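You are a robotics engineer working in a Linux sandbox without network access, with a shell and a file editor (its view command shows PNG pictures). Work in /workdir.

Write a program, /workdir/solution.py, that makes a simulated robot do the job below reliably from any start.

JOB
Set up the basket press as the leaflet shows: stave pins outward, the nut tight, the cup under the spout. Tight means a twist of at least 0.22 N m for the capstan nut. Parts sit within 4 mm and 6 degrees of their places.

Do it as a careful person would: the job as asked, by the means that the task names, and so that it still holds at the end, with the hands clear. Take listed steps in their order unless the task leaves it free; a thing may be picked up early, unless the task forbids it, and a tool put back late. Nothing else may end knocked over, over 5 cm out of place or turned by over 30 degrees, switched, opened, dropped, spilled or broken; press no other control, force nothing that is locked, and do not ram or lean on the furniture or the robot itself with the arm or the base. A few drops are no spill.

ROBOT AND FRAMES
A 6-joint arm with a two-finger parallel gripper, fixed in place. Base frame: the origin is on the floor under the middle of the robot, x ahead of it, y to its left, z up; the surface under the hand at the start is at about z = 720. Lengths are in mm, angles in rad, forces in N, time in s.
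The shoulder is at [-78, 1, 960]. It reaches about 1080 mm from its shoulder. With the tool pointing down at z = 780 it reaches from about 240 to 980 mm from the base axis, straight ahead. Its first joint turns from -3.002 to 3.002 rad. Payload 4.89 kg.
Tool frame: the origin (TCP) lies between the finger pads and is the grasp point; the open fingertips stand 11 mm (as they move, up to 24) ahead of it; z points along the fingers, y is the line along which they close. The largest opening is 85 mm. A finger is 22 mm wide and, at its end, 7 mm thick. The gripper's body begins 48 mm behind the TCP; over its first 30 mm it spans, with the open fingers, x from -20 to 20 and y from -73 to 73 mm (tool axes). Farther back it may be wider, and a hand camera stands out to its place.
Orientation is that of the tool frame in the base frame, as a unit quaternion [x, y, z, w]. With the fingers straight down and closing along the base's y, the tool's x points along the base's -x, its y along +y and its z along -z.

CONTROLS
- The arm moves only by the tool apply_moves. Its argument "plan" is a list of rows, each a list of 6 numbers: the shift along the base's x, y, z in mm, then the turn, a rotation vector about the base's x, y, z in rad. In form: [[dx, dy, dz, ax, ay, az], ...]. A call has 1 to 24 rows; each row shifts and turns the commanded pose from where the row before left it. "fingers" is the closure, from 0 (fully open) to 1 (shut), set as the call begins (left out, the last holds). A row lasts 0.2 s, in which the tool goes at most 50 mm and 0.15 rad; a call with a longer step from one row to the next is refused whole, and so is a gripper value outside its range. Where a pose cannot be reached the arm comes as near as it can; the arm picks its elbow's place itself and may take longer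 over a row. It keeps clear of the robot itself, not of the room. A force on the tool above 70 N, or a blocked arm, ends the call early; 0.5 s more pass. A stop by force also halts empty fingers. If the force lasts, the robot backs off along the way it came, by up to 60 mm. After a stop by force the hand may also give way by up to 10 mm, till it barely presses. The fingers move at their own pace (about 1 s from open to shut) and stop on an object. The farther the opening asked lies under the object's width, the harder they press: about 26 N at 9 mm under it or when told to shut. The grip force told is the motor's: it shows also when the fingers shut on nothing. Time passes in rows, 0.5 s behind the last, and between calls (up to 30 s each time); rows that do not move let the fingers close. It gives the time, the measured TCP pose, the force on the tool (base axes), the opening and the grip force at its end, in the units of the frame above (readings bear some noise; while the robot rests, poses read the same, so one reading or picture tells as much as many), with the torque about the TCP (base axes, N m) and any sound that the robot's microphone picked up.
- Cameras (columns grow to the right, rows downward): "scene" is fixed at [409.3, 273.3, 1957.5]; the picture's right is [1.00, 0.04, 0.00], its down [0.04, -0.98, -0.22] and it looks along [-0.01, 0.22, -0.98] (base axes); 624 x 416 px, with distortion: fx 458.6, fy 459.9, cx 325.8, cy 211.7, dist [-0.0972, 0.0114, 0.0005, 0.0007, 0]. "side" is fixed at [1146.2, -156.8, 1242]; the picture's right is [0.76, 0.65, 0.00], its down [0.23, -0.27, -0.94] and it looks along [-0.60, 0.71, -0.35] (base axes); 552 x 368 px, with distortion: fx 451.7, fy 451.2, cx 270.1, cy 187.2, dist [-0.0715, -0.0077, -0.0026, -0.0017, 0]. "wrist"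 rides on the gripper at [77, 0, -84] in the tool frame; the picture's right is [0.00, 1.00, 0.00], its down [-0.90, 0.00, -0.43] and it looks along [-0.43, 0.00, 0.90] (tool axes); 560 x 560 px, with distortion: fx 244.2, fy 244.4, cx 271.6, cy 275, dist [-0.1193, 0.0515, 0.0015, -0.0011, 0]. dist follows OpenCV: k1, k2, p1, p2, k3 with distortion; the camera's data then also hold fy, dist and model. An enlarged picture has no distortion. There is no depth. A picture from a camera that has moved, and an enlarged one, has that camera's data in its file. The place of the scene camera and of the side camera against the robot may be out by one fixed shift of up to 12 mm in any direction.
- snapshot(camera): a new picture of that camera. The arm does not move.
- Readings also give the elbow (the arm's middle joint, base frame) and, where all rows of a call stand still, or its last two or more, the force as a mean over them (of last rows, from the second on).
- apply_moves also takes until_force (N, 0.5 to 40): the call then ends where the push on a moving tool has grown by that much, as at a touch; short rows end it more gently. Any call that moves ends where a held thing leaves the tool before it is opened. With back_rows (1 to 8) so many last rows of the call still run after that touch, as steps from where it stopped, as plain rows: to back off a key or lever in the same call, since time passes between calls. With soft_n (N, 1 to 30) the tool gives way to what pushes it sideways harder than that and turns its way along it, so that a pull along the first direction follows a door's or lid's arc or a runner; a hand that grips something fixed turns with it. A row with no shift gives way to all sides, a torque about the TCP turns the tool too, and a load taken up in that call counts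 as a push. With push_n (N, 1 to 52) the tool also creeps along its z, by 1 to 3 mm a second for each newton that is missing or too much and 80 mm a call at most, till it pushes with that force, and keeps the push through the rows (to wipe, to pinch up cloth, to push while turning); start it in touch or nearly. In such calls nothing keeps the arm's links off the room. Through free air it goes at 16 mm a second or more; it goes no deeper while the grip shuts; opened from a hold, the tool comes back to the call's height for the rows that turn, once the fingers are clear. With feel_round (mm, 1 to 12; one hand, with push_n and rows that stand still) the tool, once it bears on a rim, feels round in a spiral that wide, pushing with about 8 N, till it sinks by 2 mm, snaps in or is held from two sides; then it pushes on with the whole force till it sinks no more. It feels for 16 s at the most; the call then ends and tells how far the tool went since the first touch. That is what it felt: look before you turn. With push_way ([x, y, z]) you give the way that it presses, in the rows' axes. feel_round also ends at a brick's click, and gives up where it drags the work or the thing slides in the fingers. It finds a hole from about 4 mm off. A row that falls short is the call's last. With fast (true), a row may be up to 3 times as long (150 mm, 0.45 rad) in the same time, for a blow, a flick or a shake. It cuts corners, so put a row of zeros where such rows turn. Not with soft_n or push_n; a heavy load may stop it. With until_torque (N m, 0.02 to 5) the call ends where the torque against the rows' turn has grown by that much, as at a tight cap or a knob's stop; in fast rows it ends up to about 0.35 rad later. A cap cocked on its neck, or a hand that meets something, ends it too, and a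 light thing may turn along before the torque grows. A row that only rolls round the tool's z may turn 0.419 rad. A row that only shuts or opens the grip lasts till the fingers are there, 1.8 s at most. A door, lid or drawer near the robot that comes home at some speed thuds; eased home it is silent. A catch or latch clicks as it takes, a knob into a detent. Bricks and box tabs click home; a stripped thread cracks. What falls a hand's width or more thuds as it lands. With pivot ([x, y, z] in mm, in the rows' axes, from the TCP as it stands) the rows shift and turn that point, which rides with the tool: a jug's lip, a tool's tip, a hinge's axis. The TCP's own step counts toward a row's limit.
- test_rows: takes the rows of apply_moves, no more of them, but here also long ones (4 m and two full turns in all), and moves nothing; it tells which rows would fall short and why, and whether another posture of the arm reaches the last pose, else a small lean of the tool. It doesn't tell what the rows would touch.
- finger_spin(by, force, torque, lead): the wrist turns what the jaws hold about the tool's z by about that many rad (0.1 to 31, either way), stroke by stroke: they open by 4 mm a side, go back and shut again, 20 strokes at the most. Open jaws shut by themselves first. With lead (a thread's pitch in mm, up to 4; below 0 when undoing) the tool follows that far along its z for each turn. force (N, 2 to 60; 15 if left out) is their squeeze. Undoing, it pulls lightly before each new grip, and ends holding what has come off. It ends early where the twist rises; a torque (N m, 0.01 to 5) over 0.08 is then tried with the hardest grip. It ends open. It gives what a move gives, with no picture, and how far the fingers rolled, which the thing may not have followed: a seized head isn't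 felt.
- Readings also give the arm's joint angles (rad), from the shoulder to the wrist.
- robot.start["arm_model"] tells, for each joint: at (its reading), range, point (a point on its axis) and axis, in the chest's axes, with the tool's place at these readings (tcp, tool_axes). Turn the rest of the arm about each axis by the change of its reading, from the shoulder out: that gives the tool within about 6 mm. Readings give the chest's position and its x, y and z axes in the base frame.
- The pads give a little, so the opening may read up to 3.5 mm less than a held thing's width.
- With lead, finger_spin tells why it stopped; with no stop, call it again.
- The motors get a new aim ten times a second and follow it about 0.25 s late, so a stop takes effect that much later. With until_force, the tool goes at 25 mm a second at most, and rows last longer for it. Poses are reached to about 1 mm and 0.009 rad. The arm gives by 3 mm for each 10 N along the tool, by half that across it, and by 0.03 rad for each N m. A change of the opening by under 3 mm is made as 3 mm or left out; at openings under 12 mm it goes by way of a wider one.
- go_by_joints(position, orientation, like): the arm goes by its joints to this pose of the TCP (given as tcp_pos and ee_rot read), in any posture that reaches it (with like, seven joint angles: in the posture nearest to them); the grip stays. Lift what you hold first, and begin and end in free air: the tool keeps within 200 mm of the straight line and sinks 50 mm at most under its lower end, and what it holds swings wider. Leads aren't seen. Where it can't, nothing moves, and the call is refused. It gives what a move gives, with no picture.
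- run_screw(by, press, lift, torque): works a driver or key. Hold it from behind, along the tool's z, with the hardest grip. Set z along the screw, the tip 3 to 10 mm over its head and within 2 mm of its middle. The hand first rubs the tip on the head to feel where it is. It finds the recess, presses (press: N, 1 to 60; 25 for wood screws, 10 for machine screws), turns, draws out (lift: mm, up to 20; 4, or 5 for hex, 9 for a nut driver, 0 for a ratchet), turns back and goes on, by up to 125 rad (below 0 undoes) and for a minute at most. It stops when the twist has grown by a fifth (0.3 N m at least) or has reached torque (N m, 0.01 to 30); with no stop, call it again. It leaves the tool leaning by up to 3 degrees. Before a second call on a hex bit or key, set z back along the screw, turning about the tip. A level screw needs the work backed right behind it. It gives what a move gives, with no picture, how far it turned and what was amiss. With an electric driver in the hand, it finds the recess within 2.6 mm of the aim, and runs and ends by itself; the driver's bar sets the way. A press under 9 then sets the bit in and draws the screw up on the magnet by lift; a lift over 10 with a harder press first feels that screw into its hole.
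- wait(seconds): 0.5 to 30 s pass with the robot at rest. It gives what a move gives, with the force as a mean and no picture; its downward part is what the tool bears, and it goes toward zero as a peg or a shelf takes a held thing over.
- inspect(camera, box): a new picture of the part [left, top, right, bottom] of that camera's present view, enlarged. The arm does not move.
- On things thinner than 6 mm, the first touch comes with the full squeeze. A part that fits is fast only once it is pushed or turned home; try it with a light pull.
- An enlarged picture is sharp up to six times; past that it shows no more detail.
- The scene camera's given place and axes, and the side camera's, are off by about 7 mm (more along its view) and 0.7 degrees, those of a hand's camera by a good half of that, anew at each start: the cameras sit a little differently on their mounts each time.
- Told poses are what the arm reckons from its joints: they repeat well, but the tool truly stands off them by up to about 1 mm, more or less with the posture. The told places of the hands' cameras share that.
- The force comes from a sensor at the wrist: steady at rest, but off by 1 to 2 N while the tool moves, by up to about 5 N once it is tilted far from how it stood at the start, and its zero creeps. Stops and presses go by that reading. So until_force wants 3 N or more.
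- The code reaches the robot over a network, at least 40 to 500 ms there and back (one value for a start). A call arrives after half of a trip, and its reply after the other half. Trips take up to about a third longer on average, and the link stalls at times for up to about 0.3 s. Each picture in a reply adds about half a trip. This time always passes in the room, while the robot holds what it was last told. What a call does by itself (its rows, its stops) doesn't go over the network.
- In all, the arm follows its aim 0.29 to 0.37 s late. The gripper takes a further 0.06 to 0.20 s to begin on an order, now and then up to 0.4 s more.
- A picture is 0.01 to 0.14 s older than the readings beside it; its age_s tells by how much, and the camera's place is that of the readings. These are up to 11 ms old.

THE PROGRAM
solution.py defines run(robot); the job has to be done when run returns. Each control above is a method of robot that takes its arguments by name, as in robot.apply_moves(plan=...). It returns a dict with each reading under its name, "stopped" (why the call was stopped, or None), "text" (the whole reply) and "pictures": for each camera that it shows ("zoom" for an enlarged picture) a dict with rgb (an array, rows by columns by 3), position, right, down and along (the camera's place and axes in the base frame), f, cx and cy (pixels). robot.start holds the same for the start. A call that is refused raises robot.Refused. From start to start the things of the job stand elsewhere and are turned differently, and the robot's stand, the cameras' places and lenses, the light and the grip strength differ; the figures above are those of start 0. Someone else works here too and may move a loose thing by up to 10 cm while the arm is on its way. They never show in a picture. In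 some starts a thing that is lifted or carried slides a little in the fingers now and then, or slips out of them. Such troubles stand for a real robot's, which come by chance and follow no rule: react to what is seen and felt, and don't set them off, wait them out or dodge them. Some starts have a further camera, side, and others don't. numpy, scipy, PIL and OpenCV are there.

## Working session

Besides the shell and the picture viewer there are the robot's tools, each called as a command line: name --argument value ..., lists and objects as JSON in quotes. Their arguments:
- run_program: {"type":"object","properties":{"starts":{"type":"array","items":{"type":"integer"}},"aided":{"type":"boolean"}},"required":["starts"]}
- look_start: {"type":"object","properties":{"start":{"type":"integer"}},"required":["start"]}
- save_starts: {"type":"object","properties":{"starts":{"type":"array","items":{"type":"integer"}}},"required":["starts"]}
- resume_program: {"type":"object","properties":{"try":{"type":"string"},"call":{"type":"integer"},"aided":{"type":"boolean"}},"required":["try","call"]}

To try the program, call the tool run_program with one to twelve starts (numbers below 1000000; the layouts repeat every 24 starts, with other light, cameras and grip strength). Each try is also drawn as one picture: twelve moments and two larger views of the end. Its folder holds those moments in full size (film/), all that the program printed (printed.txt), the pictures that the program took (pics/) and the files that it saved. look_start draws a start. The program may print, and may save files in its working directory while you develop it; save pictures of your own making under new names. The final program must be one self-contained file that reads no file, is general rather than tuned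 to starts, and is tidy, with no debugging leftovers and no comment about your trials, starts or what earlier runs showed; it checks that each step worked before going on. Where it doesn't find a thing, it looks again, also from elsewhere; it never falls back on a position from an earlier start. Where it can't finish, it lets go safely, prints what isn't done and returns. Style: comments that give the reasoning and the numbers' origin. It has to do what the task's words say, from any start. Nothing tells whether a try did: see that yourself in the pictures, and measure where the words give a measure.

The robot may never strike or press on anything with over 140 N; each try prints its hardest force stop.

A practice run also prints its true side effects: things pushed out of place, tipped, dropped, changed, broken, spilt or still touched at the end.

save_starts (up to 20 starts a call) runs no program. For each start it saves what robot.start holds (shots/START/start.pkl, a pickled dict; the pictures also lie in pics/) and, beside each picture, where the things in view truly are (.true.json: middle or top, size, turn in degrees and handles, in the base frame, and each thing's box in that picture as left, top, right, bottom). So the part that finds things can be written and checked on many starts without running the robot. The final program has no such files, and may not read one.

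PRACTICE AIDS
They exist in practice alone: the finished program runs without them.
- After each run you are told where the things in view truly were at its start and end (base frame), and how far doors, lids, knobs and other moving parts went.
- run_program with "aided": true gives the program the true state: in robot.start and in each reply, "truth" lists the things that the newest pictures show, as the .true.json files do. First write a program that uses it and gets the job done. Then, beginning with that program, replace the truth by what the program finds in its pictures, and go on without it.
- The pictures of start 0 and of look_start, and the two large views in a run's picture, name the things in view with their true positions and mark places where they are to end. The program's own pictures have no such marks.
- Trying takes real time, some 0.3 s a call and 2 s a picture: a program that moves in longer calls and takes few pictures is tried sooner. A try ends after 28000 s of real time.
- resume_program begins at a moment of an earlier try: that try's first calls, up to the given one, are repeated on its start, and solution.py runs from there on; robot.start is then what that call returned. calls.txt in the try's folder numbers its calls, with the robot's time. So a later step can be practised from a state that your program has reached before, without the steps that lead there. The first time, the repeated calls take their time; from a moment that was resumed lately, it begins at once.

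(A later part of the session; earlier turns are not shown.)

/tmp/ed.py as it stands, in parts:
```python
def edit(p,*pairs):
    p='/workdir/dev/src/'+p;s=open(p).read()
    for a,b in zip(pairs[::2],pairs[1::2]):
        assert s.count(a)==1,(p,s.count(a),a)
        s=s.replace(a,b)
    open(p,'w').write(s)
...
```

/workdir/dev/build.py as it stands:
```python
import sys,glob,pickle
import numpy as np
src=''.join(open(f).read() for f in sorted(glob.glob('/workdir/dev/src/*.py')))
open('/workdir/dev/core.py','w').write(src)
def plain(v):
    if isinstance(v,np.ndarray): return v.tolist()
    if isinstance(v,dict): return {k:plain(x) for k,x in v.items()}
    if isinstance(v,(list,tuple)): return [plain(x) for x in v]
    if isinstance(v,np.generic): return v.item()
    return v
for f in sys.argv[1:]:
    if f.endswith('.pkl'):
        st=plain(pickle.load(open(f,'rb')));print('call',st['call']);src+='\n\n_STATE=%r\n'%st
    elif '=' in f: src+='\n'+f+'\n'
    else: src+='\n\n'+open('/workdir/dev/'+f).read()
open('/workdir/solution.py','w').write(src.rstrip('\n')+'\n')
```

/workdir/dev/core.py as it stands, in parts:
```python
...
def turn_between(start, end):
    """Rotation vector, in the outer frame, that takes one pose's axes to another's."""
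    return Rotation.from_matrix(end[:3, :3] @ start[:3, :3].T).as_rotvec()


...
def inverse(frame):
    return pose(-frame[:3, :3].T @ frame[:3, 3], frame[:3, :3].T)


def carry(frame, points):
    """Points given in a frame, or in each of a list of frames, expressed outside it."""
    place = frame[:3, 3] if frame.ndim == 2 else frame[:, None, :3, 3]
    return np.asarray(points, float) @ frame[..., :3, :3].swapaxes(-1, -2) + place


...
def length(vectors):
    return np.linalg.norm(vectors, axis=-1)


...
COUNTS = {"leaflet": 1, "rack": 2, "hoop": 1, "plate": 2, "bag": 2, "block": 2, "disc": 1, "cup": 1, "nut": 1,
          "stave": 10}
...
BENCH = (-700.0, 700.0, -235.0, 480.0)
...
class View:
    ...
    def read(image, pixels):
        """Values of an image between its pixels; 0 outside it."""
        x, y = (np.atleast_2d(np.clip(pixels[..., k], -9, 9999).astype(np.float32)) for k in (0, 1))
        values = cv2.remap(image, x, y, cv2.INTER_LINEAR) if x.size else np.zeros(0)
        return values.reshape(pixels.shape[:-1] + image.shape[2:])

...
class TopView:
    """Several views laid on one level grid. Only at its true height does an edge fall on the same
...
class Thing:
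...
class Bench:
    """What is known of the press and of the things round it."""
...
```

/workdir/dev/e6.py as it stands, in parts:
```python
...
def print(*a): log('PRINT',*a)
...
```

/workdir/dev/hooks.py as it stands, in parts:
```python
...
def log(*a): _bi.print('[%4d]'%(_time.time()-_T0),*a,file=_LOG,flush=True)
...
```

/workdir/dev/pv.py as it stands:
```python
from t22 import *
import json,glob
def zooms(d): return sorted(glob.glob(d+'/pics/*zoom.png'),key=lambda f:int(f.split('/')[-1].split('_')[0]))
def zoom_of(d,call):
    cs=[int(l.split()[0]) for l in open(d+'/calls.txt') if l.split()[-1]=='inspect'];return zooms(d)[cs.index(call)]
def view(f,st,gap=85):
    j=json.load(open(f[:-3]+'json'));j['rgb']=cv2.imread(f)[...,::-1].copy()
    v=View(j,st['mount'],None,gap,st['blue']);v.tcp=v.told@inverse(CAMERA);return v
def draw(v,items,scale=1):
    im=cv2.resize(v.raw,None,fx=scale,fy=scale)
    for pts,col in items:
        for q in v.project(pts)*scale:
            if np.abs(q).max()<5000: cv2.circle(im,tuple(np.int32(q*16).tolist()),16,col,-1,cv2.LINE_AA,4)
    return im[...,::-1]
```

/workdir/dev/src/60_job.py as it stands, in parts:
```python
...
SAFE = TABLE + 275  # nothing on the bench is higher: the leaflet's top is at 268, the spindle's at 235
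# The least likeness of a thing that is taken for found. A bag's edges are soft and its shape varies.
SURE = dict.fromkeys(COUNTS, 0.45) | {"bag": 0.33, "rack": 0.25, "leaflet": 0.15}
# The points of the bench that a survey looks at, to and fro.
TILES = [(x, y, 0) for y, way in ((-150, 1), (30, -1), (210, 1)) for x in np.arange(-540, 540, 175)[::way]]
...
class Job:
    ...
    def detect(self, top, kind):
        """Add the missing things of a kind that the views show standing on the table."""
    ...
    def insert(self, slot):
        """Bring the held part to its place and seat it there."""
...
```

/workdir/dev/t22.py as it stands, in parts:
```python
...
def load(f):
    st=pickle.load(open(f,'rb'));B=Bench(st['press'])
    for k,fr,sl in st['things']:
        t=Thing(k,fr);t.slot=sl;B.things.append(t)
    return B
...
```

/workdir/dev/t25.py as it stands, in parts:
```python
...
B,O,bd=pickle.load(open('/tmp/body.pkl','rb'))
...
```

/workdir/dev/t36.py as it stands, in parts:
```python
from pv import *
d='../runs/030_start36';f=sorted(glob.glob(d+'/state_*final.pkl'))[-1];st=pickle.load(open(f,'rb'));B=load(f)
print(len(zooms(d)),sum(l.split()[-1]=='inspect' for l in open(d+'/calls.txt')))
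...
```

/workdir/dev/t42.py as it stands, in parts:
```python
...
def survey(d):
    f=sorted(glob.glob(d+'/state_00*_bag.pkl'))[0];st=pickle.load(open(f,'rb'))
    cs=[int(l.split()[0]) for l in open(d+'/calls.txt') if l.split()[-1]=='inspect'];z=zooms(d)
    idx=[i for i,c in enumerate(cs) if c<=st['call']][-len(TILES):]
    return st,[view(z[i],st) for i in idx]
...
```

View /tmp/m.png

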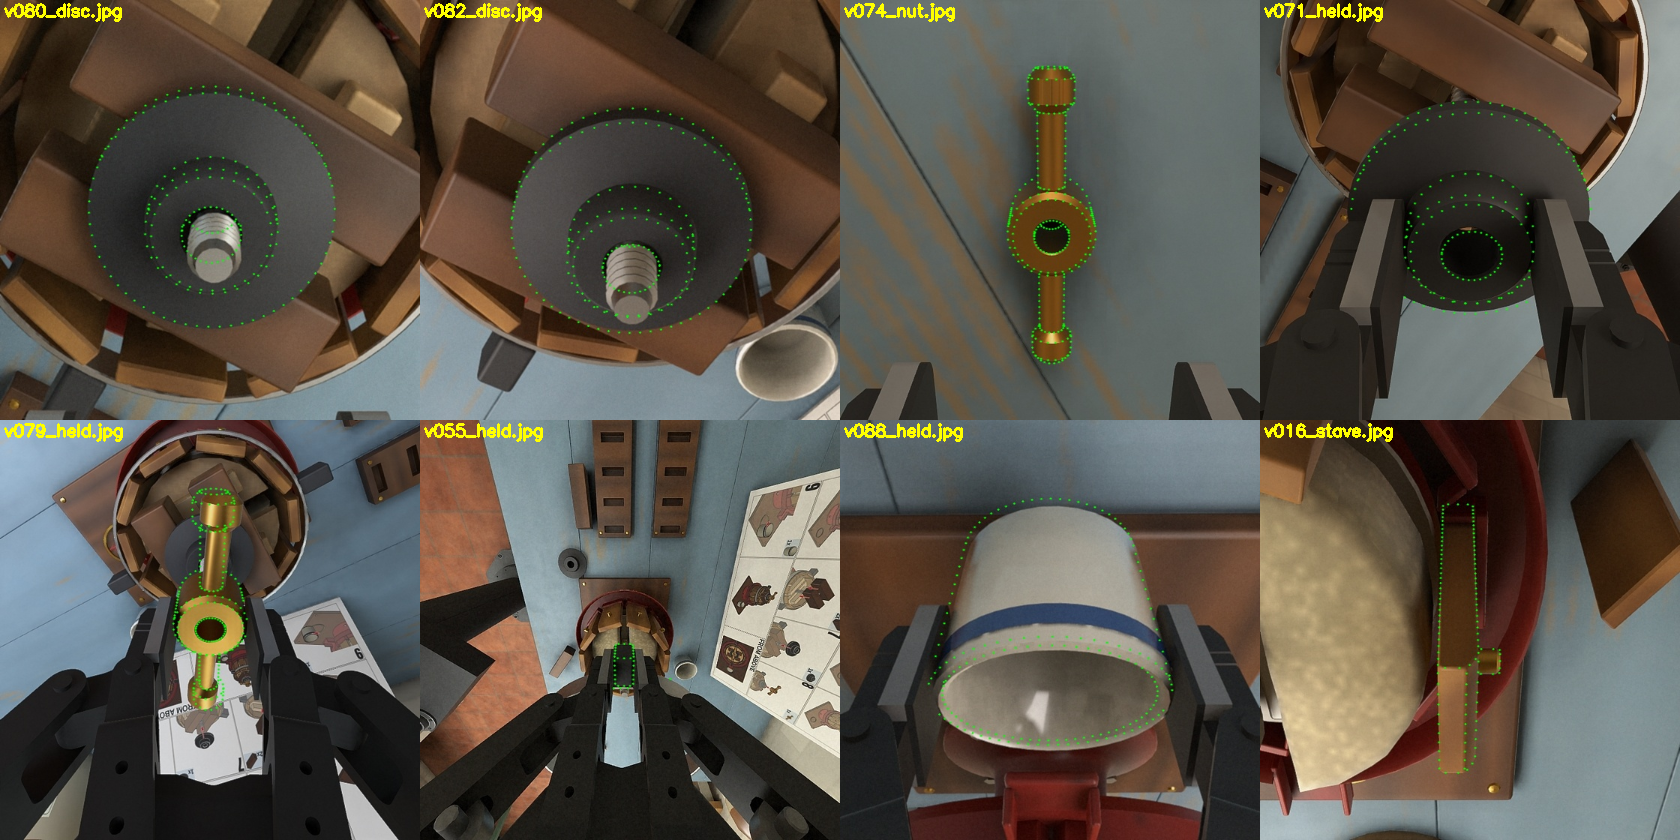

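```bash
cd /workdir/dev; cat > /tmp/e.py <<'E'
import sys;sys.path.insert(0,'/tmp')
from ed import *
edit('60_job.py',
'''# The least likeness of a thing that is taken for found. A bag's edges are soft and its shape varies.
SURE = dict.fromkeys(COUNTS, 0.45) | {"bag": 0.33, "rack": 0.25, "leaflet": 0.15}
''','''# The least likeness of a thing that is taken for found. A bag's edges are soft, the disc is dark,
# and the nut glares. Nothing else on the bench is much like the racks or the leaflet.
SURE = dict.fromkeys(COUNTS, 0.45) | {"bag": 0.33, "disc": 0.38, "nut": 0.36, "rack": 0.25, "leaflet": 0.15}
''')
E
python3 /tmp/e.py; python3 build.py hooks.py e6.py; python3 - <<'E'
from t42 import *
for d in ('036_start27','036_start26','035_start41'):
    st,vs=survey('../runs/'+d);J=Job.__new__(Job);J.bench=Bench(st['press']);P=st['press']
    top=TopView(vs,P,(BENCH[0]+20,BENCH[1]-20,BENCH[2]-10,BENCH[3]-60))
    for k in COUNTS: J.detect(top,k)
    old=[Thing(k,f) for k,f,_ in st['things']]
    print(d,len(J.bench.things),[(t.kind,carry(inverse(P),t.middle).round()) for t in J.bench.things if not any(o.kind==t.kind and length(o.middle-t.middle)<1.5 and (t.kind!='stave' or length(turn_between(o.frame,t.frame))<.1) for o in old)])
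E
python3 build.py hooks.py e6.py ../runs/036_start37/state_0860_review.pkl "_LIMIT=[900]"
```

```text
036_start27 23 [('disc', array([-278.,  254.,   10.]))]
036_start26 23 []
035_start41 23 []
call 860
```

resume_program --try "036_start37" --call 860

```text
start 37: the program ran to its end; ended at 1944 s after 104 calls; force stops 0; side effects: none; picture: runs/037_start37/film.png
truly, at the start (base frame, mm): press stave middle [425.0, -52.0, 769.0], turned 118.0 degrees; press stave middle [589.0, 129.0, 769.0], turned -149.0 degrees; press stave middle [874.0, -60.0, 769.0], turned -21.0 degrees; press stave middle [416.0, -364.0, 769.0], turned 119.0 degrees; press stave middle [536.0, -40.0, 769.0], turned 175.0 degrees; press stave middle [625.0, -201.0, 769.0], turned 124.0 degrees; press stave middle [447.0, 149.0, 769.0], turned -21.0 degrees; press stave middle [474.0, -63.0, 769.0], turned 176.0 degrees; press stave middle [784.0, 157.0, 769.0], turned -17.0 degrees; press stave middle [772.0, -322.0, 769.0], turned 124.0 degrees; steel hoop middle [601.0, -819.0, 729.0], turned -67.0 degrees; pulp bag middle [486.0, 46.0, 745.0], turned 171.0 degrees; half plate middle [486.0, -618.0, 734.0], turned -124.0 degrees; pressing block middle [432.0, -252.0, 735.0], turned -1.0 degrees; pulp bag middle [475.0, -148.0, 745.0], turned -16.0 degrees; half plate middle [435.0, -783.0, 734.0], turned 103.0 degrees
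truly, at the end (base frame, mm): press stave middle [553.0, -288.0, 841.0], turned 54.0 degrees; press stave middle [588.0, -263.0, 841.0], turned 18.0 degrees; press stave middle [667.0, -371.0, 841.0], turned -126.0 degrees; press stave middle [552.0, -371.0, 841.0], turned 126.0 degrees; press stave middle [680.0, -330.0, 841.0], turned -90.0 degrees; press stave middle [631.0, -263.0, 841.0], turned -18.0 degrees; press stave middle [632.0, -397.0, 841.0], turned -162.0 degrees; press stave middle [667.0, -289.0, 841.0], turned -54.0 degrees; press stave middle [588.0, -397.0, 841.0], turned 162.0 degrees; press stave middle [540.0, -330.0, 841.0], turned 90.0 degrees; steel hoop middle [611.0, -331.0, 873.0], turned -90.0 degrees; pulp bag middle [577.0, -329.0, 835.0], turned 90.0 degrees; half plate middle [576.0, -330.0, 874.0], turned 89.0 degrees; pressing block middle [610.0, -351.0, 903.0], turned 91.0 degrees; pulp bag middle [642.0, -330.0, 835.0], turned -90.0 degrees; half plate middle [643.0, -329.0, 874.0], turned -90.0 degrees
```

```bash
cd /workdir/runs; cat 037_start37/log.txt | cut -c1-190 | head -70
```

```text
[   0] REVIEW [ 290.   -115.     34.57] call 861
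[  23]    seek cup [280.03 -96.12  24.55] tilt 86 score 0.76 v001
[  23] STEP cup call 875 t 1734.5 MB 286
[  29] PICK cup [280.03 -96.12  24.55] tilt 86 lean 49 pad [ 0.  0. 30.] w 54.5 70.5 call 875
[  42]      rows t=1759 3 0 {} -> [275.8  -80.15  32.1 ] F [-0.11  3.03  3.37] T [-0.12, -0.37, 0.29] gap 54.4 
[  43]    taken sup 0.60
[  45]   SETDOWN [ 290. -115.    0.] tilt 0 call 882
[  47]      rows t=1763 24 None {} -> [278.1  -81.55  68.5 ] F [-4.8  7.7 20.2] T [0.06, 0.03, 0.36] gap 21.9 stopped in row 5: the held thing left the tool; the commanded pose is now the me
[  47] PRINT Trying again: the cup has left the fingers.
[  47] REVIEW [281.58 -97.67  60.89] call 883
[  76]    seek cup [291.74 -71.8   24.43] tilt 86 score 0.76 v002
[  76] STEP cup call 898 t 1795.6 MB 318
[  81] PICK cup [291.74 -71.8   24.43] tilt 86 lean 48 pad [ 0.  0. 30.] w 54.5 70.5 call 898
[  95]      rows t=1820 3 0 {} -> [287.59 -55.35  31.7 ] F [0.16 3.56 3.39] T [-0.18, -0.34, 0.38] gap 54.4 
[  97]    taken sup 0.66
[  99]   SETDOWN [ 290. -115.    0.] tilt 0 call 905
[ 107]    load ok [ 0.58 -1.    0.01 -0.64 -0.36 -0.04] sup 0.52 v003
[ 109]    lower 18.4 F [0.3 2.9 2.5]
[ 113]      rows t=1834 14 None {'until_force': 4} -> [ 286.82 -110.25   39.7 ] F [0.5 2.4 3.4] T [-0.16, -0.19, 0.19] gap 54.4 stopped in row 12: touch
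[ 113]    lower 1.2 F [0.5 2.4 3.4]
[ 116] REVIEW [ 290.  -115.    21.1] call 913
[ 142]    seek cup [ 289.38 -114.96   21.1 ] tilt 0 score 0.70 v004
[ 142] STEP cup call 927 t 1866.1 MB 320
[ 144] PICK cup [ 289.38 -114.96   21.1 ] tilt 0 lean 22 pad [ 0.  0. 30.] w 54.5 70.5 call 927
[ 151]    fit cup moved [ 0.63  0.   -0.   -0.   -0.   -0.14] score 0.81 v005
[ 156]      rows t=1886 3 0 {} -> [ 287.02 -117.55   39.1 ] F [ 1.09 -0.29  1.07] T [0.03, 0.21, -0.03] gap 54.4 
[ 157]    taken sup 0.69
[ 159]   INSERT [132.7  -0.   12. ] -150 call 935
[ 165]    load ok [ 0.24  0.41 -0.   -0.1   0.06  0.  ] sup 0.52 v006
[ 173]    load ok [-0.1  -0.18 -0.   -0.1   0.06  0.02] sup 0.45 v007
[ 174]    press [ 0.97 -0.11 -0.34]
[ 177]    lower 3.7 F [-0.6 -0.8 -1.3]
[ 179]      rows t=1905 5 None {'until_force': 4} -> [138.27   0.29  51.1 ] F [-0.3 -0.2 -0.3] T [0.11, -0.01, 0.0] gap 54.4 stopped in row 5: touch
[ 179]    lower 0.3 F [-0.3 -0.2 -0.3]
[ 183]    fit cup moved [-2.12  0.51  0.   -0.   -0.    0.75] score 0.79 v008
[ 183] STEP final call 949 t 1910.0 MB 320
[ 208] FINAL True [('hoop', [0.8, 1.3, -0.3, 0.2, 0.2, 0.1]), ('block', [0.0, -1.8, -0.5, -0.9, -0.3, 0.7]), ('block', [0.3, -1.0, 0.3, 0.4, -0.1, 0.1]), ('cup', [-2.6, 1.0, 0.1, 0.2, 0.3, -
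[ 208] DONE
```

```bash
cd /workdir; cd dev; cat > t47.py <<'E'
from t22 import *
import glob,re,ast
for f in sorted(glob.glob('../runs/03[0-9]*/log.txt')+glob.glob('../runs/04*/log.txt')):
    L=open(f).read().split('\n');l=[x for x in L if 'FINAL' in x]
    if not l: continue
    st=sorted(glob.glob(f[:-7]+'state_*final.pkl'))[-1];B=load(st);out=[]
    fin=ast.literal_eval(l[-1][l[-1].index('[('):]);seated=[t for t in B.things if t.slot is not None and t.kind in('block','hoop','cup')]
    for (k,d),t in zip(fin,seated):
        v=t.slot[:3,:3]@d[:3];out.append('%s %4.1f %4.1f %4.1f'%(k[0],*v))
        if k=='cup':
            o=(inverse(B.press)@t.frame)[:3,3]-t.slot[:3,3];out.append('(close %4.1f %4.1f)'%tuple(o[:2]))
    print(f[8:-8].ljust(12),' | '.join(out))
E
python3 t47.py
```

```text
030_start18  h -0.5  1.4  0.1 | b -0.4 -0.4  0.1 | b -1.2 -1.1  0.2 | c  1.4 -0.0  0.8 | (close  0.3 -0.3)
030_start19  h  1.2 -1.1  0.3 | b -0.2  0.0  0.4 | b  1.0  0.8  1.0 | c  1.8 -0.5  0.6 | (close  0.2 -0.6)
030_start20  h  2.2 -0.3 -0.2 | b -0.4 -0.6 -0.7 | c  1.2  0.5  0.3 | (close  0.1  0.1) | b -0.0 -1.4 -0.5
030_start21  h  0.9  0.5 -0.1 | b -1.7 -0.3 -0.4 | b -0.3  2.2 -0.2 | c  0.5 -1.1  0.1 | (close -0.6 -1.3)
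030_start22  h  0.3  0.4 -0.1 | b -1.0  0.8  0.1 | c  0.4  0.5  0.7 | (close -0.7  0.2) | b -1.4  0.7 -0.4
030_start23  h -0.6  0.6 -0.3 | b -0.4  0.1 -0.5 | b  0.2 -0.4 -0.5 | c  1.1  0.1  0.5 | (close  0.2  0.2)
030_start35  h -0.5  0.5  0.7 | b -1.7 -0.9  0.5 | b -0.3  0.8  1.1 | c -0.0 -0.4  1.4 | (close -0.7 -0.6)
035_start24  h -0.2  1.8  0.3 | b -0.7  0.9  0.3 | b -0.2  0.0  0.5 | c  1.8  0.0  0.6 | (close  0.7 -0.2)
035_start31  b -0.2  0.1 -0.5 | b -0.4 -0.5  0.3 | c  1.8 -0.1 -0.5 | (close  2.3 -0.6) | h  1.8  1.6 -0.1
035_start32  h -0.8  2.1 -0.2 | c  2.1  1.2  0.4 | (close  1.1  0.6) | b -0.4  2.0  0.4 | b -0.2  1.3  0.2
035_start33  h -0.9  0.5  0.3 | b  1.3  0.2  0.0 | b  0.3  0.5  0.1 | c  0.5 -0.1  0.7 | (close -0.6 -0.4)
035_start34  h  0.5  1.4 -0.0 | b -0.3  0.6  0.4 | c  4.1 -0.9  2.2 | (close  0.9 -1.0) | b -1.6  2.3 -0.0
035_start39  h  0.0 -0.4  0.1 | b -0.9  0.5  0.4 | b -0.1 -0.9 -0.2 | c  0.5  0.3  0.6 | (close -0.5 -0.2)
035_start40  b  0.6 -1.5  0.3 | b -0.4 -1.3 -0.2 | c  1.7  0.7  0.9 | (close  1.0  0.2) | h -0.1 -1.3  0.7
035_start41  h  0.7 -1.0 -0.5 | b -0.3 -1.2  0.2 | b  0.4  0.8  0.3 | c -0.4  0.0 -0.1 | (close -1.4 -0.4)
036_start25  h  0.0  0.9 -0.4 | b -1.0 -0.3 -0.5 | b -1.0  1.6  0.1 | c  0.3  0.5 -0.0 | (close -0.5  1.0)
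036_start26  h -0.7  1.3 -0.6 | b  0.3  0.9 -0.5 | b  0.9 -0.5  0.3 | c  1.2 -0.5  0.0 | (close  0.4 -1.4)
036_start28  h -0.0 -0.1 -0.1 | b  0.4  0.2  0.1 | b  0.2 -0.4 -0.3 | c -0.5 -0.9  0.6 | (close -0.8 -1.0)
036_start29  h -0.3  0.2 -0.1 | b -0.9 -1.2  0.1 | b -0.5 -1.6  0.1 | c  1.0 -0.0  0.6 | (close -0.0 -0.2)
036_start30  h  0.1 -0.6 -0.3 | b -0.9 -0.1 -0.2 | b -0.7 -0.9  1.0 | c  1.3  0.2  0.1 | (close  0.7  0.3)
036_start38  h  0.1  1.0 -0.3 | b -0.2 -1.4  0.3 | b  0.5 -0.0  0.5 | c  0.6  1.1  0.2 | (close -0.5  1.1)
037_start37  h  0.8  1.3 -0.3 | b -1.8  0.0 -0.5 | b -1.0 -0.3  0.3 | c  2.8  0.4  0.1 | (close  2.1  0.6)
```

```bash
cd /workdir/dev; python3 build.py; python3 lint.py core.py | grep -v "unused local"; awk 'length>120' ../solution.py | wc -l; wc ../solution.py; grep -n "open(\|pickle\|log(" ../solution.py | head; rm -rf src_038; cp -r src src_038
```

```text
unused globals ['ALONG_X', 'NUT_ARM']
no attr self.__dict__ 533
unused methods []
long lines []
0
  2420  17018 130573 ../solution.py
268:# Colours as log(R / B) and log(R B / G G), less the table's own, which cancels the camera's cast:
577:        return np.log(self.rgb + 4) @ np.float32([[1, 1], [0, -2], [-1, 1]]) - np.float32(self.blue)
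749:    logs = np.log(view.rgb + 3)
```

run_program --starts '[42,43,44,45,46,47,48,49]'

```text
start 42: the program ran to its end; ended at 1352 s after 774 calls; force stops 0; side effects: none; picture: runs/038_start42/film.png
truly, at the start (base frame, mm): press stave middle [345.0, 574.0, 769.0], turned -94.0 degrees; press stave middle [245.0, 488.0, 769.0], turned 139.0 degrees; press stave middle [715.0, 435.0, 769.0], turned -168.0 degrees; press stave middle [388.0, 367.0, 769.0], turned -123.0 degrees; press stave middle [487.0, 308.0, 769.0], turned -75.0 degrees; press stave middle [569.0, 612.0, 769.0], turned 12.0 degrees; press stave middle [683.0, 505.0, 769.0], turned 100.0 degrees; press stave middle [566.0, 395.0, 769.0], turned -49.0 degrees; press stave middle [362.0, 421.0, 769.0], turned -131.0 degrees; press stave middle [521.0, 175.0, 769.0], turned -125.0 degrees; steel hoop middle [1045.0, -19.0, 729.0], turned -123.0 degrees; pulp bag middle [288.0, 395.0, 745.0], turned 146.0 degrees; half plate middle [752.0, -70.0, 734.0], turned -104.0 degrees; pressing block middle [554.0, 135.0, 735.0], turned -58.0 degrees; pulp bag middle [424.0, 262.0, 745.0], turned -27.0 degrees; half plate middle [912.0, 189.0, 734.0], turned 98.0 degrees
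truly, at the end (base frame, mm): press stave middle [632.0, 332.0, 841.0], turned 27.0 degrees; press stave middle [615.0, 219.0, 841.0], turned 135.0 degrees; press stave middle [697.0, 205.0, 841.0], turned -153.0 degrees; press stave middle [602.0, 300.0, 841.0], turned 63.0 degrees; press stave middle [728.0, 237.0, 841.0], turned -117.0 degrees; press stave middle [734.0, 280.0, 841.0], turned -81.0 degrees; press stave middle [714.0, 318.0, 841.0], turned -45.0 degrees; press stave middle [675.0, 339.0, 841.0], turned -9.0 degrees; press stave middle [595.0, 258.0, 841.0], turned 99.0 degrees; press stave middle [653.0, 200.0, 841.0], turned 171.0 degrees; steel hoop middle [665.0, 269.0, 873.0], turned 135.0 degrees; pulp bag middle [687.0, 293.0, 835.0], turned -45.0 degrees; half plate middle [642.0, 245.0, 874.0], turned 135.0 degrees; pressing block middle [680.0, 254.0, 903.0], turned 135.0 degrees; pulp bag middle [640.0, 247.0, 835.0], turned 135.0 degrees; half plate middle [687.0, 293.0, 874.0], turned -45.0 degrees
The press is set up.

start 43: the program ran to its end; ended at 1696 s after 882 calls; force stops 0; side effects: none; picture: runs/038_start43/film.png
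truly, at the start (base frame, mm): press stave middle [112.0, 757.0, 769.0], turned 164.0 degrees; press stave middle [110.0, 358.0, 769.0], turned -173.0 degrees; press stave middle [-63.0, 481.0, 769.0], turned -83.0 degrees; press stave middle [291.0, 594.0, 769.0], turned -130.0 degrees; press stave middle [-14.0, 542.0, 769.0], turned 14.0 degrees; press stave middle [169.0, 470.0, 769.0], turned -24.0 degrees; press stave middle [271.0, 651.0, 769.0], turned -40.0 degrees; press stave middle [29.0, 755.0, 769.0], turned 36.0 degrees; press stave middle [384.0, 711.0, 769.0], turned 47.0 degrees; press stave middle [309.0, 726.0, 769.0], turned 93.0 degrees; steel hoop middle [731.0, 645.0, 729.0], turned -7.0 degrees; pulp bag middle [66.0, 420.0, 745.0], turned -9.0 degrees; half plate middle [682.0, 392.0, 734.0], turned -146.0 degrees; pressing block middle [267.0, 459.0, 735.0], turned -114.0 degrees; pulp bag middle [215.0, 382.0, 745.0], turned 5.0 degrees; half plate middle [806.0, 415.0, 734.0], turned -102.0 degrees
truly, at the end (base frame, mm): press stave middle [497.0, 538.0, 841.0], turned -107.0 degrees; press stave middle [363.0, 538.0, 841.0], turned 108.0 degrees; press stave middle [363.0, 582.0, 841.0], turned 72.0 degrees; press stave middle [471.0, 502.0, 841.0], turned -144.0 degrees; press stave middle [431.0, 630.0, 841.0], turned 1.0 degrees; press stave middle [430.0, 489.0, 841.0], turned 180.0 degrees; press stave middle [471.0, 617.0, 841.0], turned -36.0 degrees; press stave middle [498.0, 582.0, 841.0], turned -72.0 degrees; press stave middle [389.0, 617.0, 841.0], turned 36.0 degrees; press stave middle [389.0, 503.0, 841.0], turned 144.0 degrees; steel hoop middle [431.0, 560.0, 873.0], turned -180.0 degrees; pulp bag middle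 [431.0, 528.0, 835.0], turned -180.0 degrees; half plate middle [432.0, 592.0, 874.0], turned 0.0 degrees; pressing block middle [409.0, 559.0, 903.0], turned 0.0 degrees; pulp bag middle [429.0, 593.0, 835.0], turned 1.0 degrees; half plate middle [430.0, 528.0, 874.0], turned 180.0 degrees
Trying again: the stave doesn't go down into its place.
The press is set up.

start 44: the program ran to its end; ended at 1346 s after 756 calls; force stops 0; side effects: none; picture: runs/038_start44/film.png
truly, at the start (base frame, mm): press stave middle [673.0, 329.0, 769.0], turned 60.0 degrees; press stave middle [770.0, 640.0, 769.0], turned 37.0 degrees; press stave middle [414.0, 338.0, 769.0], turned 44.0 degrees; press stave middle [476.0, 263.0, 769.0], turned -162.0 degrees; press stave middle [592.0, 192.0, 769.0], turned 127.0 degrees; press stave middle [444.0, 551.0, 769.0], turned -123.0 degrees; press stave middle [573.0, 759.0, 769.0], turned -81.0 degrees; press stave middle [776.0, 440.0, 769.0], turned 83.0 degrees; press stave middle [515.0, 571.0, 769.0], turned 39.0 degrees; press stave middle [564.0, 482.0, 769.0], turned -77.0 degrees; steel hoop middle [1082.0, 3.0, 729.0], turned 132.0 degrees; pulp bag middle [334.0, 430.0, 745.0], turned -69.0 degrees; half plate middle [860.0, -26.0, 734.0], turned 72.0 degrees; pressing block middle [521.0, 188.0, 735.0], turned 52.0 degrees; pulp bag middle [526.0, 336.0, 745.0], turned 151.0 degrees; half plate middle [1010.0, -133.0, 734.0], turned 158.0 degrees
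truly, at the end (base frame, mm): press stave middle [821.0, 283.0, 841.0], turned -45.0 degrees; press stave middle [708.0, 265.0, 841.0], turned 62.0 degrees; press stave middle [841.0, 245.0, 841.0], turned -81.0 degrees; press stave middle [802.0, 170.0, 841.0], turned -153.0 degrees; press stave middle [834.0, 201.0, 841.0], turned -117.0 degrees; press stave middle [701.0, 223.0, 841.0], turned 99.0 degrees; press stave middle [759.0, 163.0, 841.0], turned 171.0 degrees; press stave middle [781.0, 303.0, 841.0], turned -10.0 degrees; press stave middle [721.0, 183.0, 841.0], turned 135.0 degrees; press stave middle [739.0, 297.0, 841.0], turned 27.0 degrees; steel hoop middle [772.0, 233.0, 873.0], turned 135.0 degrees; pulp bag middle [795.0, 257.0, 835.0], turned -45.0 degrees; half plate middle [793.0, 257.0, 874.0], turned -45.0 degrees; pressing block middle [756.0, 248.0, 903.0], turned -44.0 degrees; pulp bag middle [750.0, 209.0, 835.0], turned 136.0 degrees; half plate middle [748.0, 210.0, 874.0], turned 135.0 degrees
The press is set up.

start 45: the program ran to its end; ended at 2805 s after 1194 calls; force stops 1, the hardest at 73 N; side effects: none; picture: runs/038_start45/film.png
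truly, at the start (base frame, mm): press stave middle [142.0, 746.0, 769.0], turned -158.0 degrees; press stave middle [316.0, 775.0, 769.0], turned -171.0 degrees; press stave middle [-44.0, 429.0, 769.0], turned 119.0 degrees; press stave middle [176.0, 466.0, 769.0], turned 6.0 degrees; press stave middle [227.0, 736.0, 769.0], turned -73.0 degrees; press stave middle [73.0, 776.0, 769.0], turned 176.0 degrees; press stave middle [-174.0, 852.0, 769.0], turned 132.0 degrees; press stave middle [390.0, 769.0, 769.0], turned -90.0 degrees; press stave middle [-4.0, 768.0, 769.0], turned 26.0 degrees; press stave middle [192.0, 411.0, 769.0], turned 41.0 degrees; steel hoop middle [727.0, 765.0, 729.0], turned 9.0 degrees; pulp bag middle [-118.0, 561.0, 745.0], turned -97.0 degrees; half plate middle [517.0, 462.0, 734.0], turned -170.0 degrees; pressing block middle [580.0, 588.0, 735.0], turned 165.0 degrees; pulp bag middle [52.0, 475.0, 745.0], turned -168.0 degrees; half plate middle [689.0, 461.0, 734.0], turned -24.0 degrees
truly, at the end (base frame, mm): press stave middle [396.0, 632.0, 841.0], turned -72.0 degrees; press stave middle [264.0, 588.0, 841.0], turned 108.0 degrees; press stave middle [289.0, 553.0, 841.0], turned 144.0 degrees; press stave middle [330.0, 540.0, 841.0], turned -180.0 degrees; press stave middle [396.0, 589.0, 841.0], turned -108.0 degrees; press stave middle [330.0, 680.0, 841.0], turned 0.0 degrees; press stave middle [263.0, 632.0, 841.0], turned 73.0 degrees; press stave middle [371.0, 554.0, 841.0], turned -144.0 degrees; press stave middle [289.0, 667.0, 841.0], turned 36.0 degrees; press stave middle [371.0, 667.0, 841.0], turned -36.0 degrees; steel hoop middle [331.0, 610.0, 873.0], turned 0.0 degrees; pulp bag middle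 [329.0, 576.0, 835.0], turned 180.0 degrees; half plate middle [331.0, 642.0, 874.0], turned 0.0 degrees; pressing block middle [308.0, 610.0, 903.0], turned 179.0 degrees; pulp bag middle [330.0, 644.0, 835.0], turned 1.0 degrees; half plate middle [330.0, 578.0, 874.0], turned -180.0 degrees
Trying again: the bag has left the fingers.
Trying again: the hand met something on its way.
Trying again: the hoop has left the fingers.
Trying again: the hoop has left the fingers.
Trying again: the hand met something on its way.
Trying again: the hand met something on its way.
Trying again: the hand met something on its way.
Trying again: the hand met something on its way.
Trying again: the hand met something on its way.
Trying again: the hand met something on its way.
Trying again: the hand met something on its way.
Trying again: the hand met something on its way.
Trying again: the hand met something on its way.
Trying again: the hand met something on its way.
Trying again: the hand met something on its way.
Trying again: the hand met something on its way.
Trying again: the hoop has left the fingers.
Trying again: the arm doesn't get where it should.
Trying again: the hand met something on its way.
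Trying again: the hoop isn't seen in its place.
Trying again: the hand met something on its way.
Trying again: the hand met something on its way.
Trying again: the hand met something on its way.
The press is set up.

start 46: the program ran to its end; ended at 1445 s after 815 calls; force stops 0; side effects: none; picture: runs/038_start46/film.png
truly, at the start (base frame, mm): press stave middle [671.0, 440.0, 769.0], turned 136.0 degrees; press stave middle [701.0, 204.0, 769.0], turned 102.0 degrees; press stave middle [896.0, 293.0, 769.0], turned 94.0 degrees; press stave middle [526.0, 441.0, 769.0], turned -166.0 degrees; press stave middle [687.0, 331.0, 769.0], turned 32.0 degrees; press stave middle [841.0, 264.0, 769.0], turned -49.0 degrees; press stave middle [758.0, 61.0, 769.0], turned -65.0 degrees; press stave middle [812.0, -60.0, 769.0], turned 180.0 degrees; press stave middle [806.0, -154.0, 769.0], turned 41.0 degrees; press stave middle [835.0, 38.0, 769.0], turned -157.0 degrees; steel hoop middle [683.0, -537.0, 729.0], turned 88.0 degrees; pulp bag middle [499.0, 335.0, 745.0], turned -53.0 degrees; half plate middle [518.0, -303.0, 734.0], turned -85.0 degrees; pressing block middle [493.0, -144.0, 735.0], turned -31.0 degrees; pulp bag middle [506.0, 171.0, 745.0], turned -132.0 degrees; half plate middle [495.0, -488.0, 734.0], turned -66.0 degrees
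truly, at the end (base frame, mm): press stave middle [682.0, -147.0, 841.0], turned -162.0 degrees; press stave middle [603.0, -38.0, 841.0], turned 54.0 degrees; press stave middle [682.0, -13.0, 841.0], turned -18.0 degrees; press stave middle [603.0, -121.0, 841.0], turned 126.0 degrees; press stave middle [717.0, -39.0, 841.0], turned -54.0 degrees; press stave middle [730.0, -80.0, 841.0], turned -90.0 degrees; press stave middle [639.0, -147.0, 841.0], turned 162.0 degrees; press stave middle [638.0, -13.0, 841.0], turned 18.0 degrees; press stave middle [590.0, -80.0, 841.0], turned 90.0 degrees; press stave middle [717.0, -121.0, 841.0], turned -126.0 degrees; steel hoop middle [660.0, -80.0, 873.0], turned 90.0 degrees; pulp bag middle [693.0, -80.0, 835.0], turned -90.0 degrees; half plate middle [626.0, -78.0, 874.0], turned 90.0 degrees; pressing block middle [658.0, -102.0, 903.0], turned -90.0 degrees; pulp bag middle [628.0, -81.0, 835.0], turned 89.0 degrees; half plate middle [693.0, -79.0, 874.0], turned -90.0 degrees
Trying again: the hand met something on its way.
The press is set up.

start 47: the program ran to its end; ended at 1506 s after 808 calls; force stops 0; side effects: none; picture: runs/038_start47/film.png
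truly, at the start (base frame, mm): press stave middle [448.0, 456.0, 769.0], turned -155.0 degrees; press stave middle [716.0, 349.0, 769.0], turned 50.0 degrees; press stave middle [390.0, 506.0, 769.0], turned 130.0 degrees; press stave middle [466.0, 112.0, 769.0], turned -18.0 degrees; press stave middle [297.0, 396.0, 769.0], turned 153.0 degrees; press stave middle [215.0, 416.0, 769.0], turned -110.0 degrees; press stave middle [275.0, 465.0, 769.0], turned -177.0 degrees; press stave middle [572.0, 511.0, 769.0], turned 148.0 degrees; press stave middle [431.0, 238.0, 769.0], turned 151.0 degrees; press stave middle [576.0, 360.0, 769.0], turned 81.0 degrees; steel hoop middle [983.0, -64.0, 729.0], turned 148.0 degrees; pulp bag middle [224.0, 548.0, 745.0], turned 20.0 degrees; half plate middle [708.0, -31.0, 734.0], turned 62.0 degrees; pressing block middle [405.0, 165.0, 735.0], turned -131.0 degrees; pulp bag middle [371.0, 329.0, 745.0], turned 112.0 degrees; half plate middle [866.0, -249.0, 734.0], turned 79.0 degrees
truly, at the end (base frame, mm): press stave middle [699.0, 244.0, 841.0], turned -81.0 degrees; press stave middle [560.0, 223.0, 841.0], turned 99.0 degrees; press stave middle [640.0, 303.0, 841.0], turned -9.0 degrees; press stave middle [598.0, 296.0, 841.0], turned 27.0 degrees; press stave middle [566.0, 266.0, 841.0], turned 63.0 degrees; press stave middle [618.0, 164.0, 841.0], turned 170.0 degrees; press stave middle [579.0, 184.0, 841.0], turned 135.0 degrees; press stave middle [692.0, 201.0, 841.0], turned -117.0 degrees; press stave middle [662.0, 171.0, 841.0], turned -153.0 degrees; press stave middle [679.0, 284.0, 841.0], turned -45.0 degrees; steel hoop middle [629.0, 234.0, 873.0], turned -45.0 degrees; pulp bag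 middle [652.0, 257.0, 835.0], turned -43.0 degrees; half plate middle [606.0, 212.0, 874.0], turned 135.0 degrees; pressing block middle [644.0, 218.0, 903.0], turned 135.0 degrees; pulp bag middle [605.0, 211.0, 835.0], turned 134.0 degrees; half plate middle [652.0, 257.0, 874.0], turned -45.0 degrees
Trying again: the hoop isn't between the fingers as planned.
The press is set up.

start 48: the program ran to its end; ended at 1513 s after 837 calls; force stops 0; side effects: none; picture: runs/038_start48/film.png
truly, at the start (base frame, mm): press stave middle [252.0, 820.0, 769.0], turned 85.0 degrees; press stave middle [357.0, 455.0, 769.0], turned 23.0 degrees; press stave middle [286.0, 585.0, 769.0], turned -53.0 degrees; press stave middle [115.0, 783.0, 769.0], turned 106.0 degrees; press stave middle [430.0, 769.0, 769.0], turned 69.0 degrees; press stave middle [48.0, 440.0, 769.0], turned 17.0 degrees; press stave middle [289.0, 652.0, 769.0], turned 57.0 degrees; press stave middle [302.0, 748.0, 769.0], turned 33.0 degrees; press stave middle [222.0, 639.0, 769.0], turned -25.0 degrees; press stave middle [142.0, 640.0, 769.0], turned 53.0 degrees; steel hoop middle [831.0, 629.0, 729.0], turned 85.0 degrees; pulp bag middle [-39.0, 493.0, 745.0], turned 61.0 degrees; half plate middle [675.0, 417.0, 734.0], turned -126.0 degrees; pressing block middle [514.0, 406.0, 735.0], turned 93.0 degrees; pulp bag middle [236.0, 480.0, 745.0], turned 154.0 degrees; half plate middle [808.0, 442.0, 734.0], turned -12.0 degrees
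truly, at the end (base frame, mm): press stave middle [431.0, 539.0, 841.0], turned 180.0 degrees; press stave middle [471.0, 667.0, 841.0], turned -36.0 degrees; press stave middle [430.0, 681.0, 841.0], turned 0.0 degrees; press stave middle [363.0, 631.0, 841.0], turned 72.0 degrees; press stave middle [363.0, 587.0, 841.0], turned 108.0 degrees; press stave middle [497.0, 632.0, 841.0], turned -72.0 degrees; press stave middle [389.0, 666.0, 841.0], turned 36.0 degrees; press stave middle [471.0, 553.0, 841.0], turned -143.0 degrees; press stave middle [497.0, 588.0, 841.0], turned -108.0 degrees; press stave middle [389.0, 552.0, 841.0], turned 144.0 degrees; steel hoop middle [431.0, 610.0, 873.0], turned 180.0 degrees; pulp bag middle [430.0, 643.0, 835.0], turned 1.0 degrees; half plate middle [431.0, 643.0, 874.0], turned 0.0 degrees; pressing block middle [452.0, 609.0, 903.0], turned 0.0 degrees; pulp bag middle [428.0, 577.0, 835.0], turned 177.0 degrees; half plate middle [432.0, 577.0, 874.0], turned 180.0 degrees
Trying again: the stave has left the fingers.
The press is set up.

start 49: the program ran to its end; ended at 1615 s after 871 calls; force stops 0; side effects: none; picture: runs/038_start49/film.png
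truly, at the start (base frame, mm): press stave middle [90.0, 603.0, 769.0], turned -135.0 degrees; press stave middle [-210.0, 740.0, 769.0], turned -179.0 degrees; press stave middle [337.0, 867.0, 769.0], turned -129.0 degrees; press stave middle [-48.0, 587.0, 769.0], turned -82.0 degrees; press stave middle [225.0, 501.0, 769.0], turned -5.0 degrees; press stave middle [-161.0, 879.0, 769.0], turned -11.0 degrees; press stave middle [-202.0, 675.0, 769.0], turned -44.0 degrees; press stave middle [142.0, 896.0, 769.0], turned -141.0 degrees; press stave middle [183.0, 629.0, 769.0], turned -4.0 degrees; press stave middle [475.0, 877.0, 769.0], turned -179.0 degrees; steel hoop middle [740.0, 730.0, 729.0], turned 178.0 degrees; pulp bag middle [182.0, 715.0, 745.0], turned -92.0 degrees; half plate middle [568.0, 544.0, 734.0], turned 166.0 degrees; pressing block middle [54.0, 513.0, 735.0], turned -113.0 degrees; pulp bag middle [239.0, 564.0, 745.0], turned 170.0 degrees; half plate middle [777.0, 574.0, 734.0], turned -7.0 degrees
truly, at the end (base frame, mm): press stave middle [289.0, 767.0, 841.0], turned 36.0 degrees; press stave middle [331.0, 780.0, 841.0], turned 0.0 degrees; press stave middle [371.0, 767.0, 841.0], turned -36.0 degrees; press stave middle [371.0, 653.0, 841.0], turned -145.0 degrees; press stave middle [263.0, 688.0, 841.0], turned 108.0 degrees; press stave middle [397.0, 732.0, 841.0], turned -72.0 degrees; press stave middle [397.0, 689.0, 841.0], turned -108.0 degrees; press stave middle [288.0, 653.0, 841.0], turned 144.0 degrees; press stave middle [330.0, 640.0, 841.0], turned 180.0 degrees; press stave middle [263.0, 731.0, 841.0], turned 72.0 degrees; steel hoop middle [330.0, 709.0, 873.0], turned 0.0 degrees; pulp bag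 middle [329.0, 744.0, 835.0], turned -1.0 degrees; half plate middle [330.0, 678.0, 874.0], turned -179.0 degrees; pressing block middle [308.0, 710.0, 903.0], turned -180.0 degrees; pulp bag middle [331.0, 677.0, 835.0], turned -178.0 degrees; half plate middle [331.0, 742.0, 874.0], turned 0.0 degrees
Trying again: the disc isn't between the fingers as planned.
The press is set up.
```

```bash
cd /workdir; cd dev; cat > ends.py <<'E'
from pv import *
ims=[]
for d in sys.argv[1:]:
    z=zooms(d)
    for f in (z[-8],z[-1]):
        im=cv2.resize(cv2.imread(f),(330,330),interpolation=cv2.INTER_AREA);cv2.putText(im,d[-11:],(4,16),0,.55,(0,255,255),2);ims.append(im)
while len(ims)%4: ims.append(ims[0]*0)
cv2.imwrite('/tmp/m.png',np.vstack([np.hstack(ims[i:i+4]) for i in range(0,len(ims),4)]))
E
python3 ends.py ../runs/038_start*; ls ../runs/038_start45; head -3 ../runs/038_start45/calls.txt
```

```text
calls.txt
film
film.png
pics
printed.txt
solution.py
1 0.2 s snapshot
2 6.5 s apply_moves
3 9.2 s apply_moves
```

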